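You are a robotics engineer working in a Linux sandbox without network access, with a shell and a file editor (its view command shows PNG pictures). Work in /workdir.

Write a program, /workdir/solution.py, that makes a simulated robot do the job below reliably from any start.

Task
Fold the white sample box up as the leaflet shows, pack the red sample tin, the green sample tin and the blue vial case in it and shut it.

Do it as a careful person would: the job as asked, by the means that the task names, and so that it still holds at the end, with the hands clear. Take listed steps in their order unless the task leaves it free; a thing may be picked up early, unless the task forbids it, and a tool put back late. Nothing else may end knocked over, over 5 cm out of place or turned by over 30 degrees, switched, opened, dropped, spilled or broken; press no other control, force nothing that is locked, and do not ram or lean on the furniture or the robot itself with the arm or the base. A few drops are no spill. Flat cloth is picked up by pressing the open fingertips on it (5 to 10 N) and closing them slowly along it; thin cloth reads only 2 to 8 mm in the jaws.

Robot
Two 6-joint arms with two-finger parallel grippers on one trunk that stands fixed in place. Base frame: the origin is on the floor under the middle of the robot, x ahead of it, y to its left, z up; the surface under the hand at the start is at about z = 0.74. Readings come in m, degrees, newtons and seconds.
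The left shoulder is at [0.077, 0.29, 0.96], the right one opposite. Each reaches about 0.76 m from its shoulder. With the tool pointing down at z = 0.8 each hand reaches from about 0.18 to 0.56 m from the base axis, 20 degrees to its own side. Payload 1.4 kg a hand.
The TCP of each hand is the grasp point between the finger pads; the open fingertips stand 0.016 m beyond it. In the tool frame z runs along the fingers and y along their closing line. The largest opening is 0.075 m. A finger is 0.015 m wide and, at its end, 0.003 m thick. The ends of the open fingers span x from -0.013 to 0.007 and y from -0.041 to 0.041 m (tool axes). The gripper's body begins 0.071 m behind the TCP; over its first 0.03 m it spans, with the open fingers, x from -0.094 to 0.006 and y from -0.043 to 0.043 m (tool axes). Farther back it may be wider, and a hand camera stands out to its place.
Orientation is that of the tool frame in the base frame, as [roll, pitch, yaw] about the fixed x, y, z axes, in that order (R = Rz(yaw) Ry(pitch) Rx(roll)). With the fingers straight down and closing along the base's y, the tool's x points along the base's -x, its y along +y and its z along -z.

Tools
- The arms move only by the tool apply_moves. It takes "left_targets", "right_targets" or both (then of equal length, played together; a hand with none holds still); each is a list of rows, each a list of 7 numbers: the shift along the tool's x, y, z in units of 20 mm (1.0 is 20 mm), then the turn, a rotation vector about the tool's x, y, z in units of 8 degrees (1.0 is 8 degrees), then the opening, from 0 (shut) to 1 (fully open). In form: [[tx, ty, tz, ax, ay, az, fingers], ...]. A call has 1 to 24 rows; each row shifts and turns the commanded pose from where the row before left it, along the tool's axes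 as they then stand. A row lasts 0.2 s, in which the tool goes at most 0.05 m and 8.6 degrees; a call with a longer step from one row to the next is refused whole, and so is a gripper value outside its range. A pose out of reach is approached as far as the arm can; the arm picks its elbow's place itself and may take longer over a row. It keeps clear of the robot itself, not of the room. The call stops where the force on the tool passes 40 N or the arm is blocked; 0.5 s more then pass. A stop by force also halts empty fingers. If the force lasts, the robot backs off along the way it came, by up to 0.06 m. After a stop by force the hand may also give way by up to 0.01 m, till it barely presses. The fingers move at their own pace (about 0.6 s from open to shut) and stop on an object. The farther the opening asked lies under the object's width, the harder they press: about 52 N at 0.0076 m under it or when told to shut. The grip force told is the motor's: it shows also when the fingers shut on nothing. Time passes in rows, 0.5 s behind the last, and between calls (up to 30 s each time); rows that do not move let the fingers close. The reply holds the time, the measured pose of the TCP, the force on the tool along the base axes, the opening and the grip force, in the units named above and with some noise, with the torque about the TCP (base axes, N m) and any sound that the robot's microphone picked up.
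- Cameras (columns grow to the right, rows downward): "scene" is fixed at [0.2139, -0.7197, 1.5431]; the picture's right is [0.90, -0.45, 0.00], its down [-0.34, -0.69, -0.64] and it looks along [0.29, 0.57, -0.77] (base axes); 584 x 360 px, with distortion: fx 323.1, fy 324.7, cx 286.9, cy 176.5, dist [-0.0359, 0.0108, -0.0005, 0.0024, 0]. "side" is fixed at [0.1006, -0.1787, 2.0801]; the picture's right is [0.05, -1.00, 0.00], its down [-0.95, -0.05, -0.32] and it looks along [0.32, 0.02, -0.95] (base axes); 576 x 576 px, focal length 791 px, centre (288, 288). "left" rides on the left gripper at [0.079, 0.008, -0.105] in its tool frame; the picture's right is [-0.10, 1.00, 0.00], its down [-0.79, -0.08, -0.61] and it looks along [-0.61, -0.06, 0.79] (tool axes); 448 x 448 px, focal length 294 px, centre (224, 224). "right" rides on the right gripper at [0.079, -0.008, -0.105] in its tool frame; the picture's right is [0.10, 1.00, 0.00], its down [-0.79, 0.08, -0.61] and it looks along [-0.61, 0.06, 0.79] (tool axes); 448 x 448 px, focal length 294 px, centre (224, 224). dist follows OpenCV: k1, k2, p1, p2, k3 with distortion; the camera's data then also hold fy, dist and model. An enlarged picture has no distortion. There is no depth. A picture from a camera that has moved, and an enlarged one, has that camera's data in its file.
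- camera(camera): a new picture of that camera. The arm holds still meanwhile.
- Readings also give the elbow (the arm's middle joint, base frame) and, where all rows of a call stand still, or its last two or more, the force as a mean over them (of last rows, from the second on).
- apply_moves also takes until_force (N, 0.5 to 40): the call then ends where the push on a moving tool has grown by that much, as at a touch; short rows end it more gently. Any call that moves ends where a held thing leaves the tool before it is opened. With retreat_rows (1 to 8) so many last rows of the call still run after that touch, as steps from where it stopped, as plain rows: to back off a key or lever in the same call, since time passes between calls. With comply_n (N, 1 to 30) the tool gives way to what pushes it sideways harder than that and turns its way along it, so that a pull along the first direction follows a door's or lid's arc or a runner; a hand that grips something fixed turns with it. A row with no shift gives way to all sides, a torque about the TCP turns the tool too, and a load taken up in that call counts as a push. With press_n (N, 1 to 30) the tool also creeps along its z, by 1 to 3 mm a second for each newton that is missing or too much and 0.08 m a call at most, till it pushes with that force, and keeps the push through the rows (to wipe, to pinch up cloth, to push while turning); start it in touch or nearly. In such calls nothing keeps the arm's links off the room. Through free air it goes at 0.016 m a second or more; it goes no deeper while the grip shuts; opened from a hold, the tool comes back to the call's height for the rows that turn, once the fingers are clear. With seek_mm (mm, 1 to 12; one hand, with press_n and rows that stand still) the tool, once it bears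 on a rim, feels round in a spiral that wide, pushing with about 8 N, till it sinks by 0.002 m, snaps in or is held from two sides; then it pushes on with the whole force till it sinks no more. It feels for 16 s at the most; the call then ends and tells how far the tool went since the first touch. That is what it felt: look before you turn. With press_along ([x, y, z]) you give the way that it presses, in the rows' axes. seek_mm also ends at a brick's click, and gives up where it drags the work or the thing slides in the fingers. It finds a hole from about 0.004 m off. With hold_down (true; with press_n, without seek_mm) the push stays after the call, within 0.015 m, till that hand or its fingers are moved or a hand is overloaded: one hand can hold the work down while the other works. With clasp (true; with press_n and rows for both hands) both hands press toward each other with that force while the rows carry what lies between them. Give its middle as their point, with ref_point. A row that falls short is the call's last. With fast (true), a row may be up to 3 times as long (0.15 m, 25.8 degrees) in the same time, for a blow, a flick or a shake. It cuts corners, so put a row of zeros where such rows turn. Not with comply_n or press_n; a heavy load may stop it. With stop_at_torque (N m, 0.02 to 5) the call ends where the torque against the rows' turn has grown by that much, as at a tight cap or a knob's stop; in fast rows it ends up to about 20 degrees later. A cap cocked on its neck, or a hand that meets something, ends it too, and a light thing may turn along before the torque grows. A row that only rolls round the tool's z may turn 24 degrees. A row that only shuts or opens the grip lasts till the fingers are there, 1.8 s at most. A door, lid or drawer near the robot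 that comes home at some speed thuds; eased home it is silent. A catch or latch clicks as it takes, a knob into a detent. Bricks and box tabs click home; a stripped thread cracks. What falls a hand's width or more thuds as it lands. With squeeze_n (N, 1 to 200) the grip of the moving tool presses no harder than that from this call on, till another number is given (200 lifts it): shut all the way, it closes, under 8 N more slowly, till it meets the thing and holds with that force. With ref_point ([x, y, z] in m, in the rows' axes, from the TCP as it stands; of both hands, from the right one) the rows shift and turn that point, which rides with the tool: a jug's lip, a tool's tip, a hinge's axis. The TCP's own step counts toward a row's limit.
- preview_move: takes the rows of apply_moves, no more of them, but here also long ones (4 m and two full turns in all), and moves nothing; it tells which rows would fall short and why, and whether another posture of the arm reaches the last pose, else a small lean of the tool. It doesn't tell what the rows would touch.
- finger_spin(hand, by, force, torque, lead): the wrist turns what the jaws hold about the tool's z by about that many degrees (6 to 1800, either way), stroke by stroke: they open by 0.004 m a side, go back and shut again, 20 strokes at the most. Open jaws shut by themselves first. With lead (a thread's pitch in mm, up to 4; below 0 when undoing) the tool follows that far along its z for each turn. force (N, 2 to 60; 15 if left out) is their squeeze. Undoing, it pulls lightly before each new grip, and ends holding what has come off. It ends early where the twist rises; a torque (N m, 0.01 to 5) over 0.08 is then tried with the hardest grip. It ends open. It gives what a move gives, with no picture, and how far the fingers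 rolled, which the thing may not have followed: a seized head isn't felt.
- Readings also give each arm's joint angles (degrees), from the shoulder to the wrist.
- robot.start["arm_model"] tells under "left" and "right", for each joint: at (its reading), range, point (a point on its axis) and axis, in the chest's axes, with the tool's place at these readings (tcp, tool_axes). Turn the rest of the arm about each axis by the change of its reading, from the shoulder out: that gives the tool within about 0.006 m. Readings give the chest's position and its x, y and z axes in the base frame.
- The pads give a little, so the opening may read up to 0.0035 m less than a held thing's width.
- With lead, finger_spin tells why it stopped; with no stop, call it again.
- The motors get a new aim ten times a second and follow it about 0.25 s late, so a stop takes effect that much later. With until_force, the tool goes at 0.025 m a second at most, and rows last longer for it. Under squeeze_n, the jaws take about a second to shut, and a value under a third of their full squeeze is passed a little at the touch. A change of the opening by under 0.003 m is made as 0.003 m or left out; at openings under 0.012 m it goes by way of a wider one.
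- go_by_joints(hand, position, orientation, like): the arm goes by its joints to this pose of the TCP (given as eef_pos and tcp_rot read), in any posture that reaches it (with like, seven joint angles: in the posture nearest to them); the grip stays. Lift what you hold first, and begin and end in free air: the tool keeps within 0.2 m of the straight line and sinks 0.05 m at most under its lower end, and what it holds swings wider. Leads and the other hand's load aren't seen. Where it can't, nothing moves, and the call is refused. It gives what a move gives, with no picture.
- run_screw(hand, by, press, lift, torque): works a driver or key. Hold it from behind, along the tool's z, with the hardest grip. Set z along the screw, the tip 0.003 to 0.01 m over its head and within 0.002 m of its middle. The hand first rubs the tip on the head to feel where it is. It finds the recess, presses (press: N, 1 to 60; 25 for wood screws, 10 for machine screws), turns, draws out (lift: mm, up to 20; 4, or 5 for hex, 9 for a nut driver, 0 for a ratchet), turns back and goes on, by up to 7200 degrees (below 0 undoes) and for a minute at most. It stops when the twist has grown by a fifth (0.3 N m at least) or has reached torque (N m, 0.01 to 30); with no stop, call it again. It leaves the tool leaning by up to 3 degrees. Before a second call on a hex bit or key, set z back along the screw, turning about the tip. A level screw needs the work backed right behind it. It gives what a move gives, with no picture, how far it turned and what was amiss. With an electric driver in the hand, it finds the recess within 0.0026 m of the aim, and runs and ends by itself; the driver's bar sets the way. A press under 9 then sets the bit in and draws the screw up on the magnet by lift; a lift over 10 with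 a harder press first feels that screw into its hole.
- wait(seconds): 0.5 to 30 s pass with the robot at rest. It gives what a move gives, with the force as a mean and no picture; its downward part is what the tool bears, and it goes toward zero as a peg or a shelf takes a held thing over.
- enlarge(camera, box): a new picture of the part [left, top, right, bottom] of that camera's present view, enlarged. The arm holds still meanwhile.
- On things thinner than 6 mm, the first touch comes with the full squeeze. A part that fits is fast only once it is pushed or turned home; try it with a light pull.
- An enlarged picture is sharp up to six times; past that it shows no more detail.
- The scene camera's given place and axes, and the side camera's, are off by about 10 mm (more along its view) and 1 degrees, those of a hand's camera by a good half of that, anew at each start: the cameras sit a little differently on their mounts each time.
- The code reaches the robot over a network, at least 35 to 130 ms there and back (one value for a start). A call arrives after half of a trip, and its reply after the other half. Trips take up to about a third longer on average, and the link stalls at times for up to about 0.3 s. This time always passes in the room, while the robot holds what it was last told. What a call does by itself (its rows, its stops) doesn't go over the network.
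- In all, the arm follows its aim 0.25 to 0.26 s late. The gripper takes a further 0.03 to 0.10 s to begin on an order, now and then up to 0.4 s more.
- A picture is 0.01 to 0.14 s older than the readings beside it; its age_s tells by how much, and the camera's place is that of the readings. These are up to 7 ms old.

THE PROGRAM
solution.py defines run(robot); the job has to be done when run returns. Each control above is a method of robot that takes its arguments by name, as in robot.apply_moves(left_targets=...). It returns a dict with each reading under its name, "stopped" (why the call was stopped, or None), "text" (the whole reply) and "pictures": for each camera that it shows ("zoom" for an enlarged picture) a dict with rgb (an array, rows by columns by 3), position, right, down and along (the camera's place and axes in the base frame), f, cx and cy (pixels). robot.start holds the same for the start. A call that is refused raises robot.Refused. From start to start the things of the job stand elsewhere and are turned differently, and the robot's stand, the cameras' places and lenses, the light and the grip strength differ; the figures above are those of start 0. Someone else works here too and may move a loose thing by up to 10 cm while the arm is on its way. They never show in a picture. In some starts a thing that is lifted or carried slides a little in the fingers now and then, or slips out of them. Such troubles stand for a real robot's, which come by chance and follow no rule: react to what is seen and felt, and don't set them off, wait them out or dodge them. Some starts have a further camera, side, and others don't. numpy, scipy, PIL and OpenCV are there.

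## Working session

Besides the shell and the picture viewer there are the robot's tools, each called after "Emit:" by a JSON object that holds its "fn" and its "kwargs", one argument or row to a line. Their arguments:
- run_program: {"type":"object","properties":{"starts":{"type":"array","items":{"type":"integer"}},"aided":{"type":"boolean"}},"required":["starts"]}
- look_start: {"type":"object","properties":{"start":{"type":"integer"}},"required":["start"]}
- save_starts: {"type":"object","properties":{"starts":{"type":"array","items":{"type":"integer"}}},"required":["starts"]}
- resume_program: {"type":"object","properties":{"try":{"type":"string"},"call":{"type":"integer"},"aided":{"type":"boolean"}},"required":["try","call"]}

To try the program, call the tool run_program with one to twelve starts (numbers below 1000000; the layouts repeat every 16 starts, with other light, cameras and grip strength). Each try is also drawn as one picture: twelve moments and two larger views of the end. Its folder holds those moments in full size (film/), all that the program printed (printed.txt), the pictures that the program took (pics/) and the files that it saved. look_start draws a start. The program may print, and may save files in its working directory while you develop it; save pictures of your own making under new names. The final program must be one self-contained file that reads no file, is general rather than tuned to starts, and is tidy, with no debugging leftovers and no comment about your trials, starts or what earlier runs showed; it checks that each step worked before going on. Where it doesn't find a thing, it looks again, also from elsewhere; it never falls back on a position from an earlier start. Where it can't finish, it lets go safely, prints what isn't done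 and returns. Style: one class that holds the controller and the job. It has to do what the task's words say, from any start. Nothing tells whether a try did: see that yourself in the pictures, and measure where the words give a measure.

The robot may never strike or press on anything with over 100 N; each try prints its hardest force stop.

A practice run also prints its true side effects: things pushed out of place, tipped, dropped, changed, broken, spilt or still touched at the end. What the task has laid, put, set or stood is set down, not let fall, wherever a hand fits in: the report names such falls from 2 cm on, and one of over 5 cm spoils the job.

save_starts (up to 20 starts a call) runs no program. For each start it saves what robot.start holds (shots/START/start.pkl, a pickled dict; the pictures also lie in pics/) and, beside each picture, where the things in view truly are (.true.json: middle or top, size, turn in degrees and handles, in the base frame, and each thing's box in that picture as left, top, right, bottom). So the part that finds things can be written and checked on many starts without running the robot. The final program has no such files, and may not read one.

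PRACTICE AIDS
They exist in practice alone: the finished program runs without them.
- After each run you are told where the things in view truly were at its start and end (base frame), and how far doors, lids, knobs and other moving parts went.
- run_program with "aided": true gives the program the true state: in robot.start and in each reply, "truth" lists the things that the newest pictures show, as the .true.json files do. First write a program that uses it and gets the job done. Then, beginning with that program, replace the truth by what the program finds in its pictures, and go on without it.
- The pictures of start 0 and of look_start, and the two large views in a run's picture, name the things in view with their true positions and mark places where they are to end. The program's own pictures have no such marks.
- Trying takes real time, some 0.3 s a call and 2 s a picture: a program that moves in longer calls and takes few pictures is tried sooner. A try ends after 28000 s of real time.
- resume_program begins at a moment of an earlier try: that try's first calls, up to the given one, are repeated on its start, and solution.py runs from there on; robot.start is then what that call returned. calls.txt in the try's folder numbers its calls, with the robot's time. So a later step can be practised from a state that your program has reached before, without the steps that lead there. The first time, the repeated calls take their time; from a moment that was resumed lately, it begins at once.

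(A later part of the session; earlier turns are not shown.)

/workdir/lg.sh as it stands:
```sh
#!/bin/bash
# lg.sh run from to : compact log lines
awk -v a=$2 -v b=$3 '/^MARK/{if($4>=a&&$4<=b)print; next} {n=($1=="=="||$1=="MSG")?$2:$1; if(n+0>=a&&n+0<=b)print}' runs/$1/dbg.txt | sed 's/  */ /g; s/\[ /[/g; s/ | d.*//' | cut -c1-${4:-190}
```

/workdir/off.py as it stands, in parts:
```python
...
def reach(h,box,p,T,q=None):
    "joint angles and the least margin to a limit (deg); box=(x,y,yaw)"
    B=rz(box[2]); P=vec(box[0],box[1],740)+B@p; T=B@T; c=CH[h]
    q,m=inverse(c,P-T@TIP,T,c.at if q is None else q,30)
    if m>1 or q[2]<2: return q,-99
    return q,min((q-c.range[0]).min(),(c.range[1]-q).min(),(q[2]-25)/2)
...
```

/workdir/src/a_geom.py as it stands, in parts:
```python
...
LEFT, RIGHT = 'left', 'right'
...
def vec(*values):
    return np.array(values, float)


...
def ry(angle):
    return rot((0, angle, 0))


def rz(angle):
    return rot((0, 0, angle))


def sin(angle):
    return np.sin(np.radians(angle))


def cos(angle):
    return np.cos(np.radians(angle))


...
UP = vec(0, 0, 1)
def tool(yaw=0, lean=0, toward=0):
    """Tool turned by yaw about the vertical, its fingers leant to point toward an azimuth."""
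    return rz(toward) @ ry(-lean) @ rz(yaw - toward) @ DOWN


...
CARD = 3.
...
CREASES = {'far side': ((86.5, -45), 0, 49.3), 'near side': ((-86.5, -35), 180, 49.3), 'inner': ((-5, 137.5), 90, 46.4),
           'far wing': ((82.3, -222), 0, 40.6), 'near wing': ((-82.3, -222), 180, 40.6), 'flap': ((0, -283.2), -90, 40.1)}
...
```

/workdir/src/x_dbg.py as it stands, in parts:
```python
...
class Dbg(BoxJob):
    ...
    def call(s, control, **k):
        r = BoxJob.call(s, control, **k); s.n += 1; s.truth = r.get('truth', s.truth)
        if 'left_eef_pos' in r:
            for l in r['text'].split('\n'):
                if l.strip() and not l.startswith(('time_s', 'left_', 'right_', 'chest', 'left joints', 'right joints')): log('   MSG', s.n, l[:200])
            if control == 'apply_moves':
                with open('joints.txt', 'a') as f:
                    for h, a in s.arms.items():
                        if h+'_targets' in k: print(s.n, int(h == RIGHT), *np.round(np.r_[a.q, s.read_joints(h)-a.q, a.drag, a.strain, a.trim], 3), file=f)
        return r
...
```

```bash
cd /workdir; ./lg.sh 069_start0 55 195 150 | grep -v " look . ok" | cut -c1-150 | grep -v "^[0-9]* leg" ; echo;  ./lg.sh 069_start8 28 146 150 | grep -v " look . ok" | grep -v "^[0-9]* leg"
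```

```text
56 bite far side 54 0 -2 r [107.8 -43.8 -2.2] e [-4.8 1.3 -4.5] r [0. 1.2 -0.2] F [4.9 0.4 21.1] w 45.8 g 10
58 roll r [96. -46.9 21.1] e [-6.5 -1.9 0.2] r [-0.6 -0. -0.8] F [-3.3 -0.5 18.1] w 44.4 g 9 fs=57
69 high r [151.3 -45.4 14.8] e [-2.9 0.1 -4.4] r [-0.2 0.9 0.2] F [6.2 1.6 -2.1] w 0.0 g 38 fs=27
70 low r [141.1 -45.9 10.8] e [-1.8 -1. -2.4] r [0.2 0.3 -0.2] F [7.9 1.5 -1.6] w 0.0 g 38 fs=27
79 peak r [48. -47. 13.4] e [-3. -2. -5.6] r [-1.2 -0.3 0.4] F [3.8 0. 8.8] w 0.0 g 38 fbe=-70 ffe=-70 fs=158
MARK 8 call 81 t=147
== 81 t=147 set the box straight fbe=-34 ffe=-34
86 gripped r [85.3 -46.9 18.8] e [-1.2 -1.9 -3.2] r [-0.3 0.2 -0.2] F [5.1 2.1 0.9] w 2.2 g 52 fbe=-34 ffe=-34
MARK 9 call 89 t=164
== 89 t=164 break the crease of the near side fbe=-34 ffe=-34 fs=88
 MSG 93 stops so far: 1, the hardest at 40 N
 MSG 93 stopped in row 6 (right hand): the force on the tool passed its limit at 40 N (the readings are from after the stop); the commanded pose is no
== 93 t=172 MISHAP a move was cut short (stopped in row 6 (right hand): the force on the tool passed its limit at 40 N (the readings are from after th
 MSG 94 stops so far: 1, the hardest at 40 N
 MSG 95 stops so far: 1, the hardest at 40 N
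 MSG 96 stops so far: 1, the hardest at 40 N
 MSG 97 stops so far: 1, the hardest at 40 N
 MSG 98 stops so far: 1, the hardest at 40 N
 MSG 99 stops so far: 1, the hardest at 40 N
== 99 t=178 break the crease of the near side fbe=-34 fs=88 nbe=1
 MSG 100 stops so far: 1, the hardest at 40 N
 MSG 102 stops so far: 1, the hardest at 40 N
 MSG 103 stops so far: 1, the hardest at 40 N
 MSG 104 stops so far: 1, the hardest at 40 N
 MSG 105 stops so far: 1, the hardest at 40 N
105 bite near side 46 24 -2 r [-111.9 -40.7 1.2] e [0.6 -5.8 -0.8] r [-1.5 -0.8 0.4] F [-4.3 -0.1 20.8] w 46.4 g 11 fbe=-34 fs=88 nbe=1
 MSG 106 stops so far: 1, the hardest at 40 N
 MSG 107 stops so far: 1, the hardest at 40 N
107 roll r [-100.3 -39.5 16.4] e [4.6 -4.5 -2.5] r [-0.6 -1.3 1. ] F [-4.5 -2.1 21.9] w 44.4 g 10 fbe=-34 fs=88 nbe=1 ns=48
 MSG 108 stops so far: 1, the hardest at 40 N
 MSG 109 stops so far: 1, the hardest at 40 N
MARK 10 call 110 t=201
== 110 t=201 break the crease of the near wing fbe=-34 fs=88 ns=21
 MSG 111 stops so far: 1, the hardest at 40 N
 MSG 113 stops so far: 1, the hardest at 40 N
 MSG 114 stops so far: 1, the hardest at 40 N
 MSG 115 stops so far: 1, the hardest at 40 N
 MSG 116 stops so far: 1, the hardest at 40 N
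116 bite near wing 38 24 -2 r [-104. -222.8 1.2] e [0.6 -0.8 -0.8] r [-0.9 -0.9 0.8] F [-5.1 1.6 19.5] w 36.1 g 11 fbe=-34 fs=88 ns=21
 MSG 117 stops so far: 1, the hardest at 40 N
 MSG 118 stops so far: 1, the hardest at 40 N
118 roll r [-91.8 -222.2 8.5] e [7.6 -0.2 -5.4] r [-0.4 -1.5 -0.2] F [-4.8 0.6 19. ] w 28.6 g 0 fbe=-34 fs=88 ns=21
 MSG 119 stops so far: 1, the hardest at 40 N
 MSG 120 stops so far: 1, the hardest at 40 N
 MSG 122 stops so far: 1, the hardest at 40 N
 MSG 124 stops so far: 1, the hardest at 40 N
 MSG 125 stops so far: 1, the hardest at 40 N
 MSG 126 stops so far: 1, the hardest at 40 N
 MSG 127 stops so far: 1, the hardest at 40 N
127 bite near wing 38 24 -0.5 r [-102.5 -223.9 1.5] e [2.1 -2.4 -1. ] r [-0.9 -1.3 0.8] F [-5.9 3.3 19.7] w 38.9 g 10 fbe=-34 fs=88 ns=21
 MSG 128 stops so far: 1, the hardest at 40 N
 MSG 129 stops so far: 1, the hardest at 40 N
129 roll r [-89.2 -223.2 7.9] e [10.1 -1.2 -6.1] r [-0.4 -2.2 -0.1] F [-4.4 1.1 19.5] w 27.9 g 0 fbe=-34 fs=88 ns=21 nw=1
 MSG 130 stops so far: 1, the hardest at 40 N
 MSG 131 stops so far: 1, the hardest at 40 N
 MSG 133 stops so far: 1, the hardest at 40 N
 MSG 135 stops so far: 1, the hardest at 40 N
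 MSG 136 stops so far: 1, the hardest at 40 N
 MSG 137 stops so far: 1, the hardest at 40 N
 MSG 138 stops so far: 1, the hardest at 40 N
138 bite near wing 38 24 -3.5 r [-104.6 -223.9 0.9] e [0.1 -2. -0.7] r [-0.9 -0.6 0.5] F [-2.6 1.7 21.1] w 37.8 g 10 fbe=-34 fs=88 ns=21 nw=2
 MSG 139 stops so far: 1, the hardest at 40 N
 MSG 140 stops so far: 1, the hardest at 40 N
140 roll r [-94.7 -224. 11.2] e [4.6 -2. -2.8] r [-0.5 -0.9 0.4] F [-4.1 -0.2 20.5] w 36.5 g 8 fbe=-34 fs=88 ns=21 nw=44
 MSG 141 stops so far: 1, the hardest at 40 N
 MSG 142 stops so far: 1, the hardest at 40 N
MARK 11 call 143 t=270
== 143 t=270 break the crease of the far wing fbe=-34 fs=88 ns=21 nw=18
 MSG 144 stops so far: 1, the hardest at 40 N
 MSG 146 stops so far: 1, the hardest at 40 N
 MSG 147 stops so far: 1, the hardest at 40 N
 MSG 148 stops so far: 1, the hardest at 40 N
 MSG 149 stops so far: 1, the hardest at 40 N
149 bite far wing 54 0 -2 r [96.7 -219.5 -3.6] e [-7. 2.4 -5.9] r [0.8 1.9 0.2] F [7. 1. 18.5] w 37.6 g 14 fbe=-34 ffe=-34 fs=88 ns=21 nw=18
 MSG 150 stops so far: 1, the hardest at 40 N
 MSG 151 stops so far: 1, the hardest at 40 N
151 roll r [87.7 -221.6 16. ] e [-8.1 0.4 -1.4] r [-0.6 0.9 -0.6] F [-5.8 0.3 17.8] w 37.2 g 11 fbe=-34 ffe=-34 fs=88 fw=57 ns=21 nw=18
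 MSG 152 stops so far: 1, the hardest at 40 N
 MSG 153 stops so far: 1, the hardest at 40 N
MARK 12 call 154 t=293
== 154 t=293 break the crease of the flap fbe=-34 fs=88 fw=28 ns=21 nw=18
 MSG 155 stops so far: 1, the hardest at 40 N
 MSG 157 stops so far: 1, the hardest at 40 N
 MSG 158 stops so far: 1, the hardest at 40 N
 MSG 159 stops so far: 1, the hardest at 40 N
 MSG 160 stops so far: 1, the hardest at 40 N
160 bite flap 54 0 -2 r [-0.3 -299.6 -3.5] e [-0.1 5.4 -5.9] r [1.5 0.3 0.2] F [-1.3 -3.7 21.7] w 37.8 g 13 fbe=-34 fs=88 fw=28 flap=1 ns=21 nw=18
 MSG 161 stops so far: 1, the hardest at 40 N
 MSG 162 stops so far: 1, the hardest at 40 N
162 roll r [0.8 -290. 14.9] e [0.8 6.5 -2.3] r [1.7 -0.2 -0.5] F [-3.7 -3.1 21.3] w 37.2 g 9 fbe=-34 fs=88 fw=28 flap=57 ns=21 nw=18
 MSG 163 stops so far: 1, the hardest at 40 N
 MSG 164 stops so far: 1, the hardest at 40 N
MARK 13 call 165 t=317
== 165 t=317 break the crease of the inner fbe=-34 fs=88 fw=28 flap=28 nw=18
 MSG 166 stops so far: 1, the hardest at 40 N
 MSG 167 stops so far: 1, the hardest at 40 N
 MSG 168 stops so far: 1, the hardest at 40 N
 MSG 170 stops so far: 1, the hardest at 40 N
 MSG 171 stops so far: 1, the hardest at 40 N
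 MSG 172 stops so far: 1, the hardest at 40 N
 MSG 173 stops so far: 1, the hardest at 40 N
173 bite inner 46 24 -2 l [-14.2 160.1 -0.6] e [-10.1 -2. -3.5] r [-1.3 2. -0.3] F [0.7 2.3 18.4] w 41.8 g 11 ffe=-34 fs=88 flap=28 ns=21 nw=18
 MSG 174 stops so far: 1, the hardest at 40 N
 MSG 175 stops so far: 1, the hardest at 40 N
175 roll l [-12. 147.3 16.1] e [-7. -7.5 -1.8] r [-1.6 1.1 0.6] F [-3.1 4.3 22. ] w 41.6 g 10 ffe=-34 fs=88 flap=28 inner=47 ns=21 nw=18 top=1
 MSG 176 stops so far: 1, the hardest at 40 N
 MSG 177 stops so far: 1, the hardest at 40 N
MARK 14 call 178 t=344
== 178 t=344 raise the near side ffe=-34 fs=88 flap=28 inner=21 ns=21 nw=18
 MSG 179 stops so far: 1, the hardest at 40 N
 MSG 180 stops so far: 1, the hardest at 40 N
 MSG 182 stops so far: 1, the hardest at 40 N
 MSG 183 stops so far: 1, the hardest at 40 N
 MSG 185 stops so far: 1, the hardest at 40 N
185 high r [-150.3 -33.8 17. ] e [1.2 1.2 -0.3] r [0.1 -0.2 0. ] F [-2.1 -0.9 2.4] w 0.0 g 34 fbe=-34 ffe=-34 fs=88 inner=21 ns=21 nw=18
 MSG 186 stops so far: 1, the hardest at 40 N
186 low r [-140.3 -35.7 10.5] e [-0.1 -1. -0.7] r [-0.2 -0.1 0. ] F [-3.5 -2.4 1. ] w 0.0 g 35 fbe=-34 ffe=-34 fs=88 inner=21 ns=21 nw=18
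 MSG 187 stops so far: 1, the hardest at 40 N
 MSG 188 stops so far: 1, the hardest at 40 N
 MSG 189 stops so far: 1, the hardest at 40 N
 MSG 190 stops so far: 1, the hardest at 40 N
 MSG 191 stops so far: 1, the hardest at 40 N
 MSG 192 stops so far: 1, the hardest at 40 N
 MSG 193 stops so far: 1, the hardest at 40 N
 MSG 194 stops so far: 1, the hardest at 40 N
194 peak r [-46.3 -35.4 15.6] e [6.3 -0.4 -6. ] r [-0. -0.8 0.1] F [-6.5 -1.6 11.6] w 0.0 g 34 fbe=-34 ffe=-34 fs=88 inner=21 nbe=-75 nfe=-75 ns=160
 MSG 195 stops so far: 1, the hardest at 40 N

29 slid r [-159.3 16.2 0.3] e [-3.6 -2.2 -2.7] r [-0.2 0.5 -0. ] F [7.6 -3.8 12.2] w 74.9 g 0
MARK 6 call 32 t=52
== 32 t=52 slide the blank to the left
MARK 7 call 32 t=52
== 32 t=52 raise the near side
38 bite near side 38 24 -2 r [-113. -37.7 1.4] e [0.8 -2.7 -0.4] r [-0.8 -0.6 0.2] F [-2.5 -0. 20.6] w 44.3 g 8
40 roll r [-105. -36.2 16.2] e [2. -1.2 -0.4] r [0.1 -0.4 0.3] F [-6.5 0.3 20.6] w 44.3 g 7 ns=39
51 high r [-154.2 -34.4 13.8] e [-0.8 0.6 -0.4] r [-0. 0. 0.2] F [-2.8 0.7 1.8] w 0.0 g 34 ns=14
52 low r [-142. -34.5 8.3] e [-0.7 0.2 0.1] r [-0.1 0.1 -0.2] F [-2.7 0.3 1.3] w 0.0 g 34 ns=14
== 60 t=108 raise the near side ns=43
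63 high r [-143.5 -33.4 25.1] e [-0.5 1.6 -0.6] r [0.1 0.2 0.1] F [-2.2 0.4 0. ] w 0.0 g 34 ns=43
64 low r [-132.8 -34.2 20. ] e [-2. 0.6 0.4] r [0.1 0.1 0. ] F [-3.7 0.6 0.6] w 0.0 g 34 ns=43
72 peak r [-53.8 -32.6 15.4] e [-1.2 2.4 -6.2] r [0.8 0.8 0.1] F [-6.1 1.6 11.3] w 0.0 g 34 nbe=-71 nfe=-72 ns=159
MARK 8 call 74 t=130
== 74 t=130 set the box straight nbe=-36 nfe=-36
79 gripped r [-87.8 -34.6 21.6] e [-1.3 0.4 -0.4] r [0.1 0.2 0.1] F [-3.8 -0. 0.4] w 2.2 g 34 nbe=-36 nfe=-36
MARK 9 call 82 t=146
== 82 t=146 break the crease of the far side nbe=-36 nfe=-36
88 bite far side 54 8 -2 r [107.6 -45.2 -1.5] e [-4.9 0. -3.6] r [-0.4 1.2 0.1] F [-1.6 -1.1 17.2] w 44.6 g 10 nbe=-36
90 roll r [96.8 -46.7 20.4] e [-5.7 -1.7 -0.5] r [0.2 0.3 -0.7] F [-2.6 -0.5 16.1] w 44.3 g 9 fs=56 nbe=-36
MARK 10 call 93 t=169
== 93 t=169 break the crease of the near wing fs=27 nbe=-36
99 bite near wing 42 24 -2 r [-104.6 -225.8 1.9] e [0.5 -3.8 -0.1] r [-1. -0.6 0.4] F [-3.8 0.2 22.4] w 36.4 g 12 fs=27 nbe=-36 nfe=-36
101 roll r [-94.5 -225.6 14.1] e [4.1 -3.6 -0.8] r [-0.2 -1.4 0.6] F [-4.5 -0.7 19.1] w 36.4 g 10 fs=27 nbe=-36 nfe=-36 nw=44
MARK 11 call 104 t=194
== 104 t=194 break the crease of the far wing fs=27 nbe=-36 nfe=-36 nw=18
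110 bite far wing 54 0 -2 r [94.9 -220.9 -3. ] e [-9. 1. -5.3] r [0.3 2.3 0.3] F [4.4 -1.5 18.9] w 38.2 g 14 fs=27 nbe=-36 nfe=-36 nw=18
112 roll r [86.3 -223.8 16.5] e [-9.5 -1.8 -0.9] r [-0.7 0.7 -0.7] F [-5.6 0.3 17.2] w 37.1 g 9 fs=27 fw=58 nbe=-36 nfe=-36 nw=18
MARK 12 call 115 t=217
== 115 t=217 break the crease of the flap fs=27 fw=28 nbe=-36 nfe=-36 nw=18
121 bite flap 54 0 -2 r [-2.3 -300.9 -2.1] e [-2. 4.6 -4.5] r [1.3 0.5 -0. ] F [-0.3 -3.3 23.2] w 37.4 g 11 fs=26 fw=28 flap=1 nbe=-36 nfe=-36 nw=18
123 roll r [-1.9 -290.6 14. ] e [-1.9 5.9 -3.2] r [2.4 -0.2 -0.8] F [-4. -1.3 22.4] w 37.1 g 9 fs=26 fw=28 flap=56 nbe=-36 nfe=-36 nw=18
MARK 13 call 126 t=241
== 126 t=241 break the crease of the inner fw=28 flap=27 nbe=-36 nfe=-36 nw=18
134 bite inner 46 24 -2 l [-13.7 158.9 1.3] e [-9.5 -3.2 -1.5] r [-0.9 1.4 -1.2] F [-0.6 3.9 19.5] w 41.4 g 8 fs=26 flap=27 nbe=-36 nfe=-36 nw=18
136 roll l [-11. 145.1 21.4] e [-6. -9.8 3.5] r [-1.6 1.3 -0.3] F [-3.4 2.5 22.6] w 41.0 g 6 fs=26 flap=27 inner=47 nbe=-36 nfe=-36 nw=18 top=1
MARK 14 call 139 t=268
== 139 t=268 raise the far side fs=26 flap=27 inner=21 nbe=-36 nfe=-36 nw=18 top=1
== 143 t=276 MISHAP a pose is out of reach fs=26 inner=21 nbe=-36 nfe=-36 nw=18 top=1
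```

```bash
cd /workdir; sed -i "s/'left joints', 'right joints'))/'left joints', 'right joints', 'stops so far'))/" src/x_dbg.py; sed -i 's/| sed .s\/  \*\/ \/g;/| grep -v "stops so far" &/' lg.sh; cat lg.sh | tail -1; cat > /tmp/s.py <<'E'
exec(open('/workdir/off.py').read())
def st(name,inset,lean,width,skew):
    spot,outward,length=CREASES[name]; out=rz(outward)[:,0]; along=out*cos(lean)+UP*sin(lean)
    return vec(*spot,CARD)-inset*out+along*width/2, tool((outward+90)%180,lean,outward)@ry(-skew)
for name in ('near wing','near side'):
  for yaw in (-10,0,10,20):
    for y in (-140,-80,-20,30):
        o=[]
        for xc in (320,338):
            sp=rz(yaw)@vec(*CREASES[name][0],0); box=(xc-sp[0],y,yaw); r=[]
            for skew in (0,8,16,24):
                best=max([roll for roll in range(20,60,2) if reach(RIGHT,box,*st(name,-3,roll,36,skew))[1]>2],default=0); r.append(best)
            o.append((round(box[0]),r))
        print(name,yaw,y,o)
E
python3 /tmp/s.py; python3 - <<'E'
import cv2,numpy as np
ims=[cv2.imread(f'/workdir/runs/{r}/fit{n}.jpg') for r,n in (('069_start13','221'),('069_start0','220'))]
cv2.imwrite('/workdir/v/a.png',cv2.resize(np.hstack(ims),None,fx=.7,fy=.7,interpolation=cv2.INTER_AREA))
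E
```

```text
awk -v a=$2 -v b=$3 '/^MARK/{if($4>=a&&$4<=b)print; next} {n=($1=="=="||$1=="MSG")?$2:$1; if(n+0>=a&&n+0<=b)print}' runs/$1/dbg.txt | grep -v "stops so far" | sed 's/  */ /g; s/\[ /[/g; s/ | d.*//' | cut -c1-${4:-190}
near wing -10 -140 [(440, [48, 48, 48, 48]), (458, [46, 46, 46, 44])]
near wing -10 -80 [(440, [50, 50, 50, 52]), (458, [46, 48, 48, 48])]
near wing -10 -20 [(440, [48, 50, 52, 54]), (458, [46, 48, 50, 52])]
near wing -10 30 [(440, [48, 50, 54, 56]), (458, [44, 48, 50, 52])]
near wing 0 -140 [(402, [50, 48, 46, 44]), (420, [46, 46, 44, 42])]
near wing 0 -80 [(402, [50, 48, 48, 48]), (420, [46, 46, 46, 44])]
near wing 0 -20 [(402, [48, 48, 50, 50]), (420, [46, 46, 46, 48])]
near wing 0 30 [(402, [46, 48, 50, 52]), (420, [44, 46, 46, 48])]
near wing 10 -140 [(362, [52, 50, 46, 44]), (380, [48, 46, 44, 40])]
near wing 10 -80 [(362, [50, 50, 48, 46]), (380, [48, 46, 44, 42])]
near wing 10 -20 [(362, [48, 48, 48, 48]), (380, [46, 46, 44, 44])]
near wing 10 30 [(362, [46, 46, 48, 48]), (380, [44, 44, 44, 44])]
near wing 20 -140 [(321, [54, 52, 48, 44]), (339, [52, 48, 44, 40])]
near wing 20 -80 [(321, [52, 50, 48, 46]), (339, [50, 48, 44, 42])]
near wing 20 -20 [(321, [50, 48, 48, 46]), (339, [46, 46, 44, 42])]
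near wing 20 30 [(321, [46, 46, 46, 46]), (339, [44, 44, 42, 42])]
near side -10 -140 [(411, [48, 50, 54, 56]), (429, [44, 48, 50, 54])]
near side -10 -80 [(411, [44, 50, 54, 58]), (429, [42, 46, 50, 54])]
near side -10 -20 [(411, [40, 46, 52, 58]), (429, [36, 44, 50, 54])]
near side -10 30 [(411, [34, 44, 50, 58]), (429, [32, 40, 48, 54])]
near side 0 -140 [(406, [46, 48, 50, 52]), (424, [42, 44, 46, 48])]
near side 0 -80 [(406, [42, 46, 48, 52]), (424, [40, 42, 46, 48])]
near side 0 -20 [(406, [38, 42, 46, 52]), (424, [36, 40, 44, 48])]
near side 0 30 [(406, [32, 38, 44, 50]), (424, [30, 36, 42, 46])]
near side 10 -140 [(399, [46, 46, 48, 48]), (417, [42, 44, 44, 44])]
near side 10 -80 [(399, [42, 44, 46, 48]), (417, [40, 40, 42, 44])]
near side 10 -20 [(399, [36, 40, 42, 46]), (417, [34, 38, 40, 42])]
near side 10 30 [(399, [32, 36, 40, 44]), (417, [30, 34, 38, 40])]
near side 20 -140 [(389, [46, 46, 46, 46]), (407, [44, 44, 42, 42])]
near side 20 -80 [(389, [42, 42, 44, 44]), (407, [40, 40, 40, 40])]
near side 20 -20 [(389, [36, 38, 40, 42]), (407, [34, 36, 38, 38])]
near side 20 30 [(389, [32, 34, 36, 40]), (407, [30, 32, 34, 36])]
```

View /workdir/v/a.png

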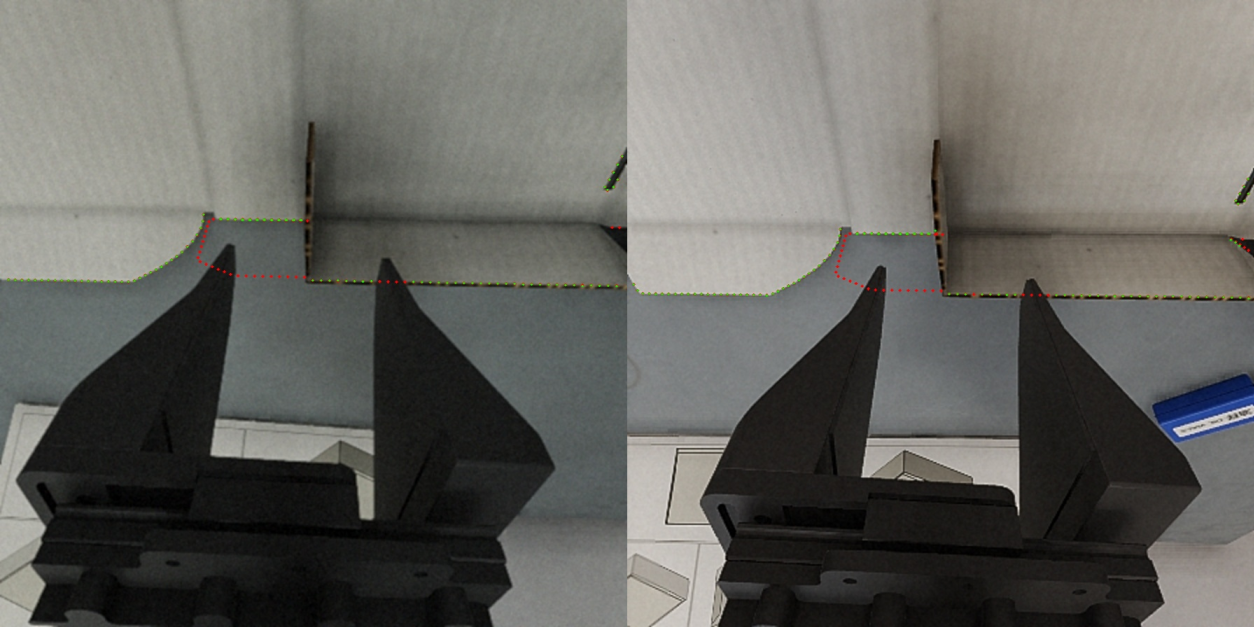

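```bash
cd /workdir; ./lg.sh 069_start8 41 60 160; echo; ./lg.sh 069_start13 60 197 150 | grep -E "^==|bite|roll|peak|gripped|slid|BAD"
```

```text
43 look r ok 103 - 0 dp [-2.9 0.8 0.2] dr [-0. -0.2 -0.4] ns=15(7, 0)
47 look l ok 204 - 1 dp [-0.4 -1.6 -1. ] dr [-0.1 0.1 0.1] 
50 look r ok 66 - 0 dp [-1.3 -1. -0.7] dr [-0.5 0.3 0. ] ns=16(0, 0)
51 high r [-154.2 -34.4 13.8] e [-0.8 0.6 -0.4] r [-0. 0. 0.2] F [-2.8 0.7 1.8] w 0.0 g 34 ns=14
52 low r [-142. -34.5 8.3] e [-0.7 0.2 0.1] r [-0.1 0.1 -0.2] F [-2.7 0.3 1.3] w 0.0 g 34 ns=14
53 leg 26 r [-138.3 -34.9 10.1] e [-2.6 0.1 -1.2] r [0. 0.4 0.2] F [-4.4 0.1 -1.7] w 0.0 g 34 ns=16
54 leg 44 r [-135.3 -35.2 17.2] e [-8.4 -0.2 -2.6] r [0. 1.5 0.1] F [-6.3 -0.2 -2.8] w 0.0 g 34 ns=25
55 leg 63 r [-129.5 -35.9 26.6] e [-15. -0.9 -3. ] r [-0.1 2.9 -0.4] F [-9.7 -0.1 -0.1] w 0.0 g 35 ns=37
56 leg 81 r [-105.8 -38.4 42.2] e [-5.9 -3.4 4.1] r [-0.2 1.7 -0.8] F [-9.9 -0.2 5.1] w 0.0 g 34 ns=66
57 leg 99 r [-65.5 -35.6 44.2] e [20.2 -0.6 3. ] r [0. -4.2 0.6] F [-7.6 0.1 0.9] w 0.0 g 35 ns=116
58 leg 117 r [-27.8 -28.4 46.2] e [45.1 6.6 7.5] r [1.2 -9.7 1.1] F [-5. -1. 0.4] w 0.0 g 34 ns=57
60 look r ok 77 - 1 dp [-3.7 5.3 0.1] dr [0. -0.1 -1.8] ns=42(1, 0) nfe=0(0, 0) nbe=-0(6, 0)
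== 60 t=108 raise the near side ns=43

61 slid r [-12.5 6. 1.2] e [1.6 -1.2 -1.8] r [0.3 0.4 -0.4] F [2.9 -8.9 13.3] w 74.9 g 0
== 64 t=112 raise the far side
70 bite far side 54 0 -2 r [105.7 -44.9 -2.3] e [-7.3 0.3 -4.7] r [-0. 1.5 -0.2] F [5.7 1.3 19.9] w 45.8 g 9
72 roll r [94.6 -44.3 20.8] e [-7.9 0.7 -0.1] r [0.2 0.2 -0.2] F [-3.3 -0.2 21.8] w 45.1 g 7 fs=57
92 peak r [49.2 -48.9 11.6] e [-2.2 -4.1 -8. ] r [-1.2 0.1 -0.1] F [5.5 -1.4 13.9] w 0.0 g 34 fbe=-74 ffe=-74 fs=160
== 94 t=173 set the box straight fbe=-38 ffe=-38
99 gripped r [84.5 -48.1 18.9] e [-2. -3.1 -3.1] r [-0.5 0.3 -0.3] F [3.1 0.7 0.5] w 2.2 g 52 fbe=-38 ffe=-38
== 102 t=191 break the crease of the near side fbe=-38 ffe=-38
108 bite near side 46 16 -2 r [-113. -40.9 1.3] e [0.2 -5.4 -0.7] r [-1.4 -0.6 -0.2] F [-4. -0.4 21.7] w 45.1 g 12 fbe=-38
110 roll r [-100.8 -41.3 17.8] e [4. -6.3 -1.1] r [-1.6 -0.8 0.7] F [-5.2 -2.3 20.8] w 44.6 g 8 fbe=-38 ns=48
== 113 t=215 break the crease of the near wing fbe=-38 ns=22
119 bite near wing 46 16 -2 r [-104.8 -224.1 1. ] e [-0.1 -2. -1.1] r [-0.5 -0.6 0.6] F [-3.3 0.1 16. ] w 36.5 g 9 fbe=-38 ns=22
121 roll r [-91.8 -224.8 9.6] e [5.9 -2.8 -6.2] r [-0.5 -1.6 0.2] F [-4.3 0.2 17. ] w 26.2 g 0 fbe=-38 ns=22
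130 bite near wing 46 16 -0.5 r [-102.9 -224.8 1.7] e [1.9 -2.7 -0.9] r [-0.5 -0.4 -0.7] F [-2.5 1.4 17.8] w 28.6 g 5 fbe=-38 ns=22
139 bite near wing 46 16 -3.5 r [-105.6 -223.6 0.4] e [-0.9 -1.6 -1.3] r [-0.5 -0.1 -0.1] F [-4.3 -0.8 19.6] w 35.8 g 12 fbe=-38 ns=22
141 roll r [-94.5 -225.1 14. ] e [3.1 -3.1 -1.8] r [-0.4 -0.7 0.6] F [-5.8 0.1 19.1] w 35.8 g 11 fbe=-38 fs=88 ns=22 nw=50
== 144 t=276 break the crease of the far wing fbe=-38 ns=22 nw=23
150 bite far wing 54 0 -2 r [95.4 -221.1 -3.5] e [-8.6 0.8 -6. ] r [0.5 2.5 -0.5] F [5.2 1.6 19.7] w 37.1 g 12 fbe=-38 fs=88 nw=23
152 roll r [87.8 -223.1 17.1] e [-8. -1.1 -0.3] r [-0.2 0.3 -0.7] F [-3.7 0.8 16.7] w 36.5 g 8 fbe=-38 fs=88 fw=57 ns=22 nw=23
== 155 t=300 break the crease of the flap fbe=-38 fs=88 fw=28 nw=23
161 bite flap 54 0 -2 r [-0.9 -302. -1.8] e [-0.7 3.4 -4.3] r [0.6 0.3 0.3] F [-1.4 -3.4 19.9] w 37.3 g 10 fbe=-38 fs=88 fw=28 flap=3 nw=23
163 roll r [-1.4 -290.3 13.8] e [-1.4 6.2 -3.4] r [2.3 -0.2 -1.1] F [-3.4 -1.8 23.4] w 37.1 g 10 fbe=-38 fs=88 fw=28 flap=58 nw=23
== 166 t=326 break the crease of the inner fbe=-38 fw=28 flap=28 nw=23
174 bite inner 46 16 -2 l [-12. 160.2 -1.7] e [-6.9 -2.5 -3.7] r [-0.6 1. -0.3] F [0.3 2.3 14.4] w 40.6 g 6 ffe=-38 fs=88 flap=28 ns=22 nw=23
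176 roll l [-13. 147.4 19. ] e [-8. -7.4 1.1] r [-1.6 1.8 0.6] F [-3.5 3.7 22.5] w 40.3 g 10 ffe=-38 fs=88 flap=28 inner=46 ns=22 nw=23 top=1
== 179 t=352 raise the near side ffe=-38 fs=88 flap=28 inner=21 ns=22 nw=23 top=1
195 peak r [-48.1 -35.4 16.6] e [4.5 -0.4 -5.1] r [0.1 -0.2 0.1] F [-7.2 -1.7 11.7] w 0.0 g 38 fbe=-38 ffe=-38 fs=88 inner=21 nbe=-74 nfe=-74 ns=160 t
== 197 t=384 raise the far side fbe=-38 ffe=-38 fs=88 inner=21 nbe=-38 nfe=-38 nw=23 top=1
== 197 t=384 slide the box toward the left hand fbe=-38 ffe=-38 fs=88 inner=21 nbe=-38 nfe=-38 nw=23 top=1
```

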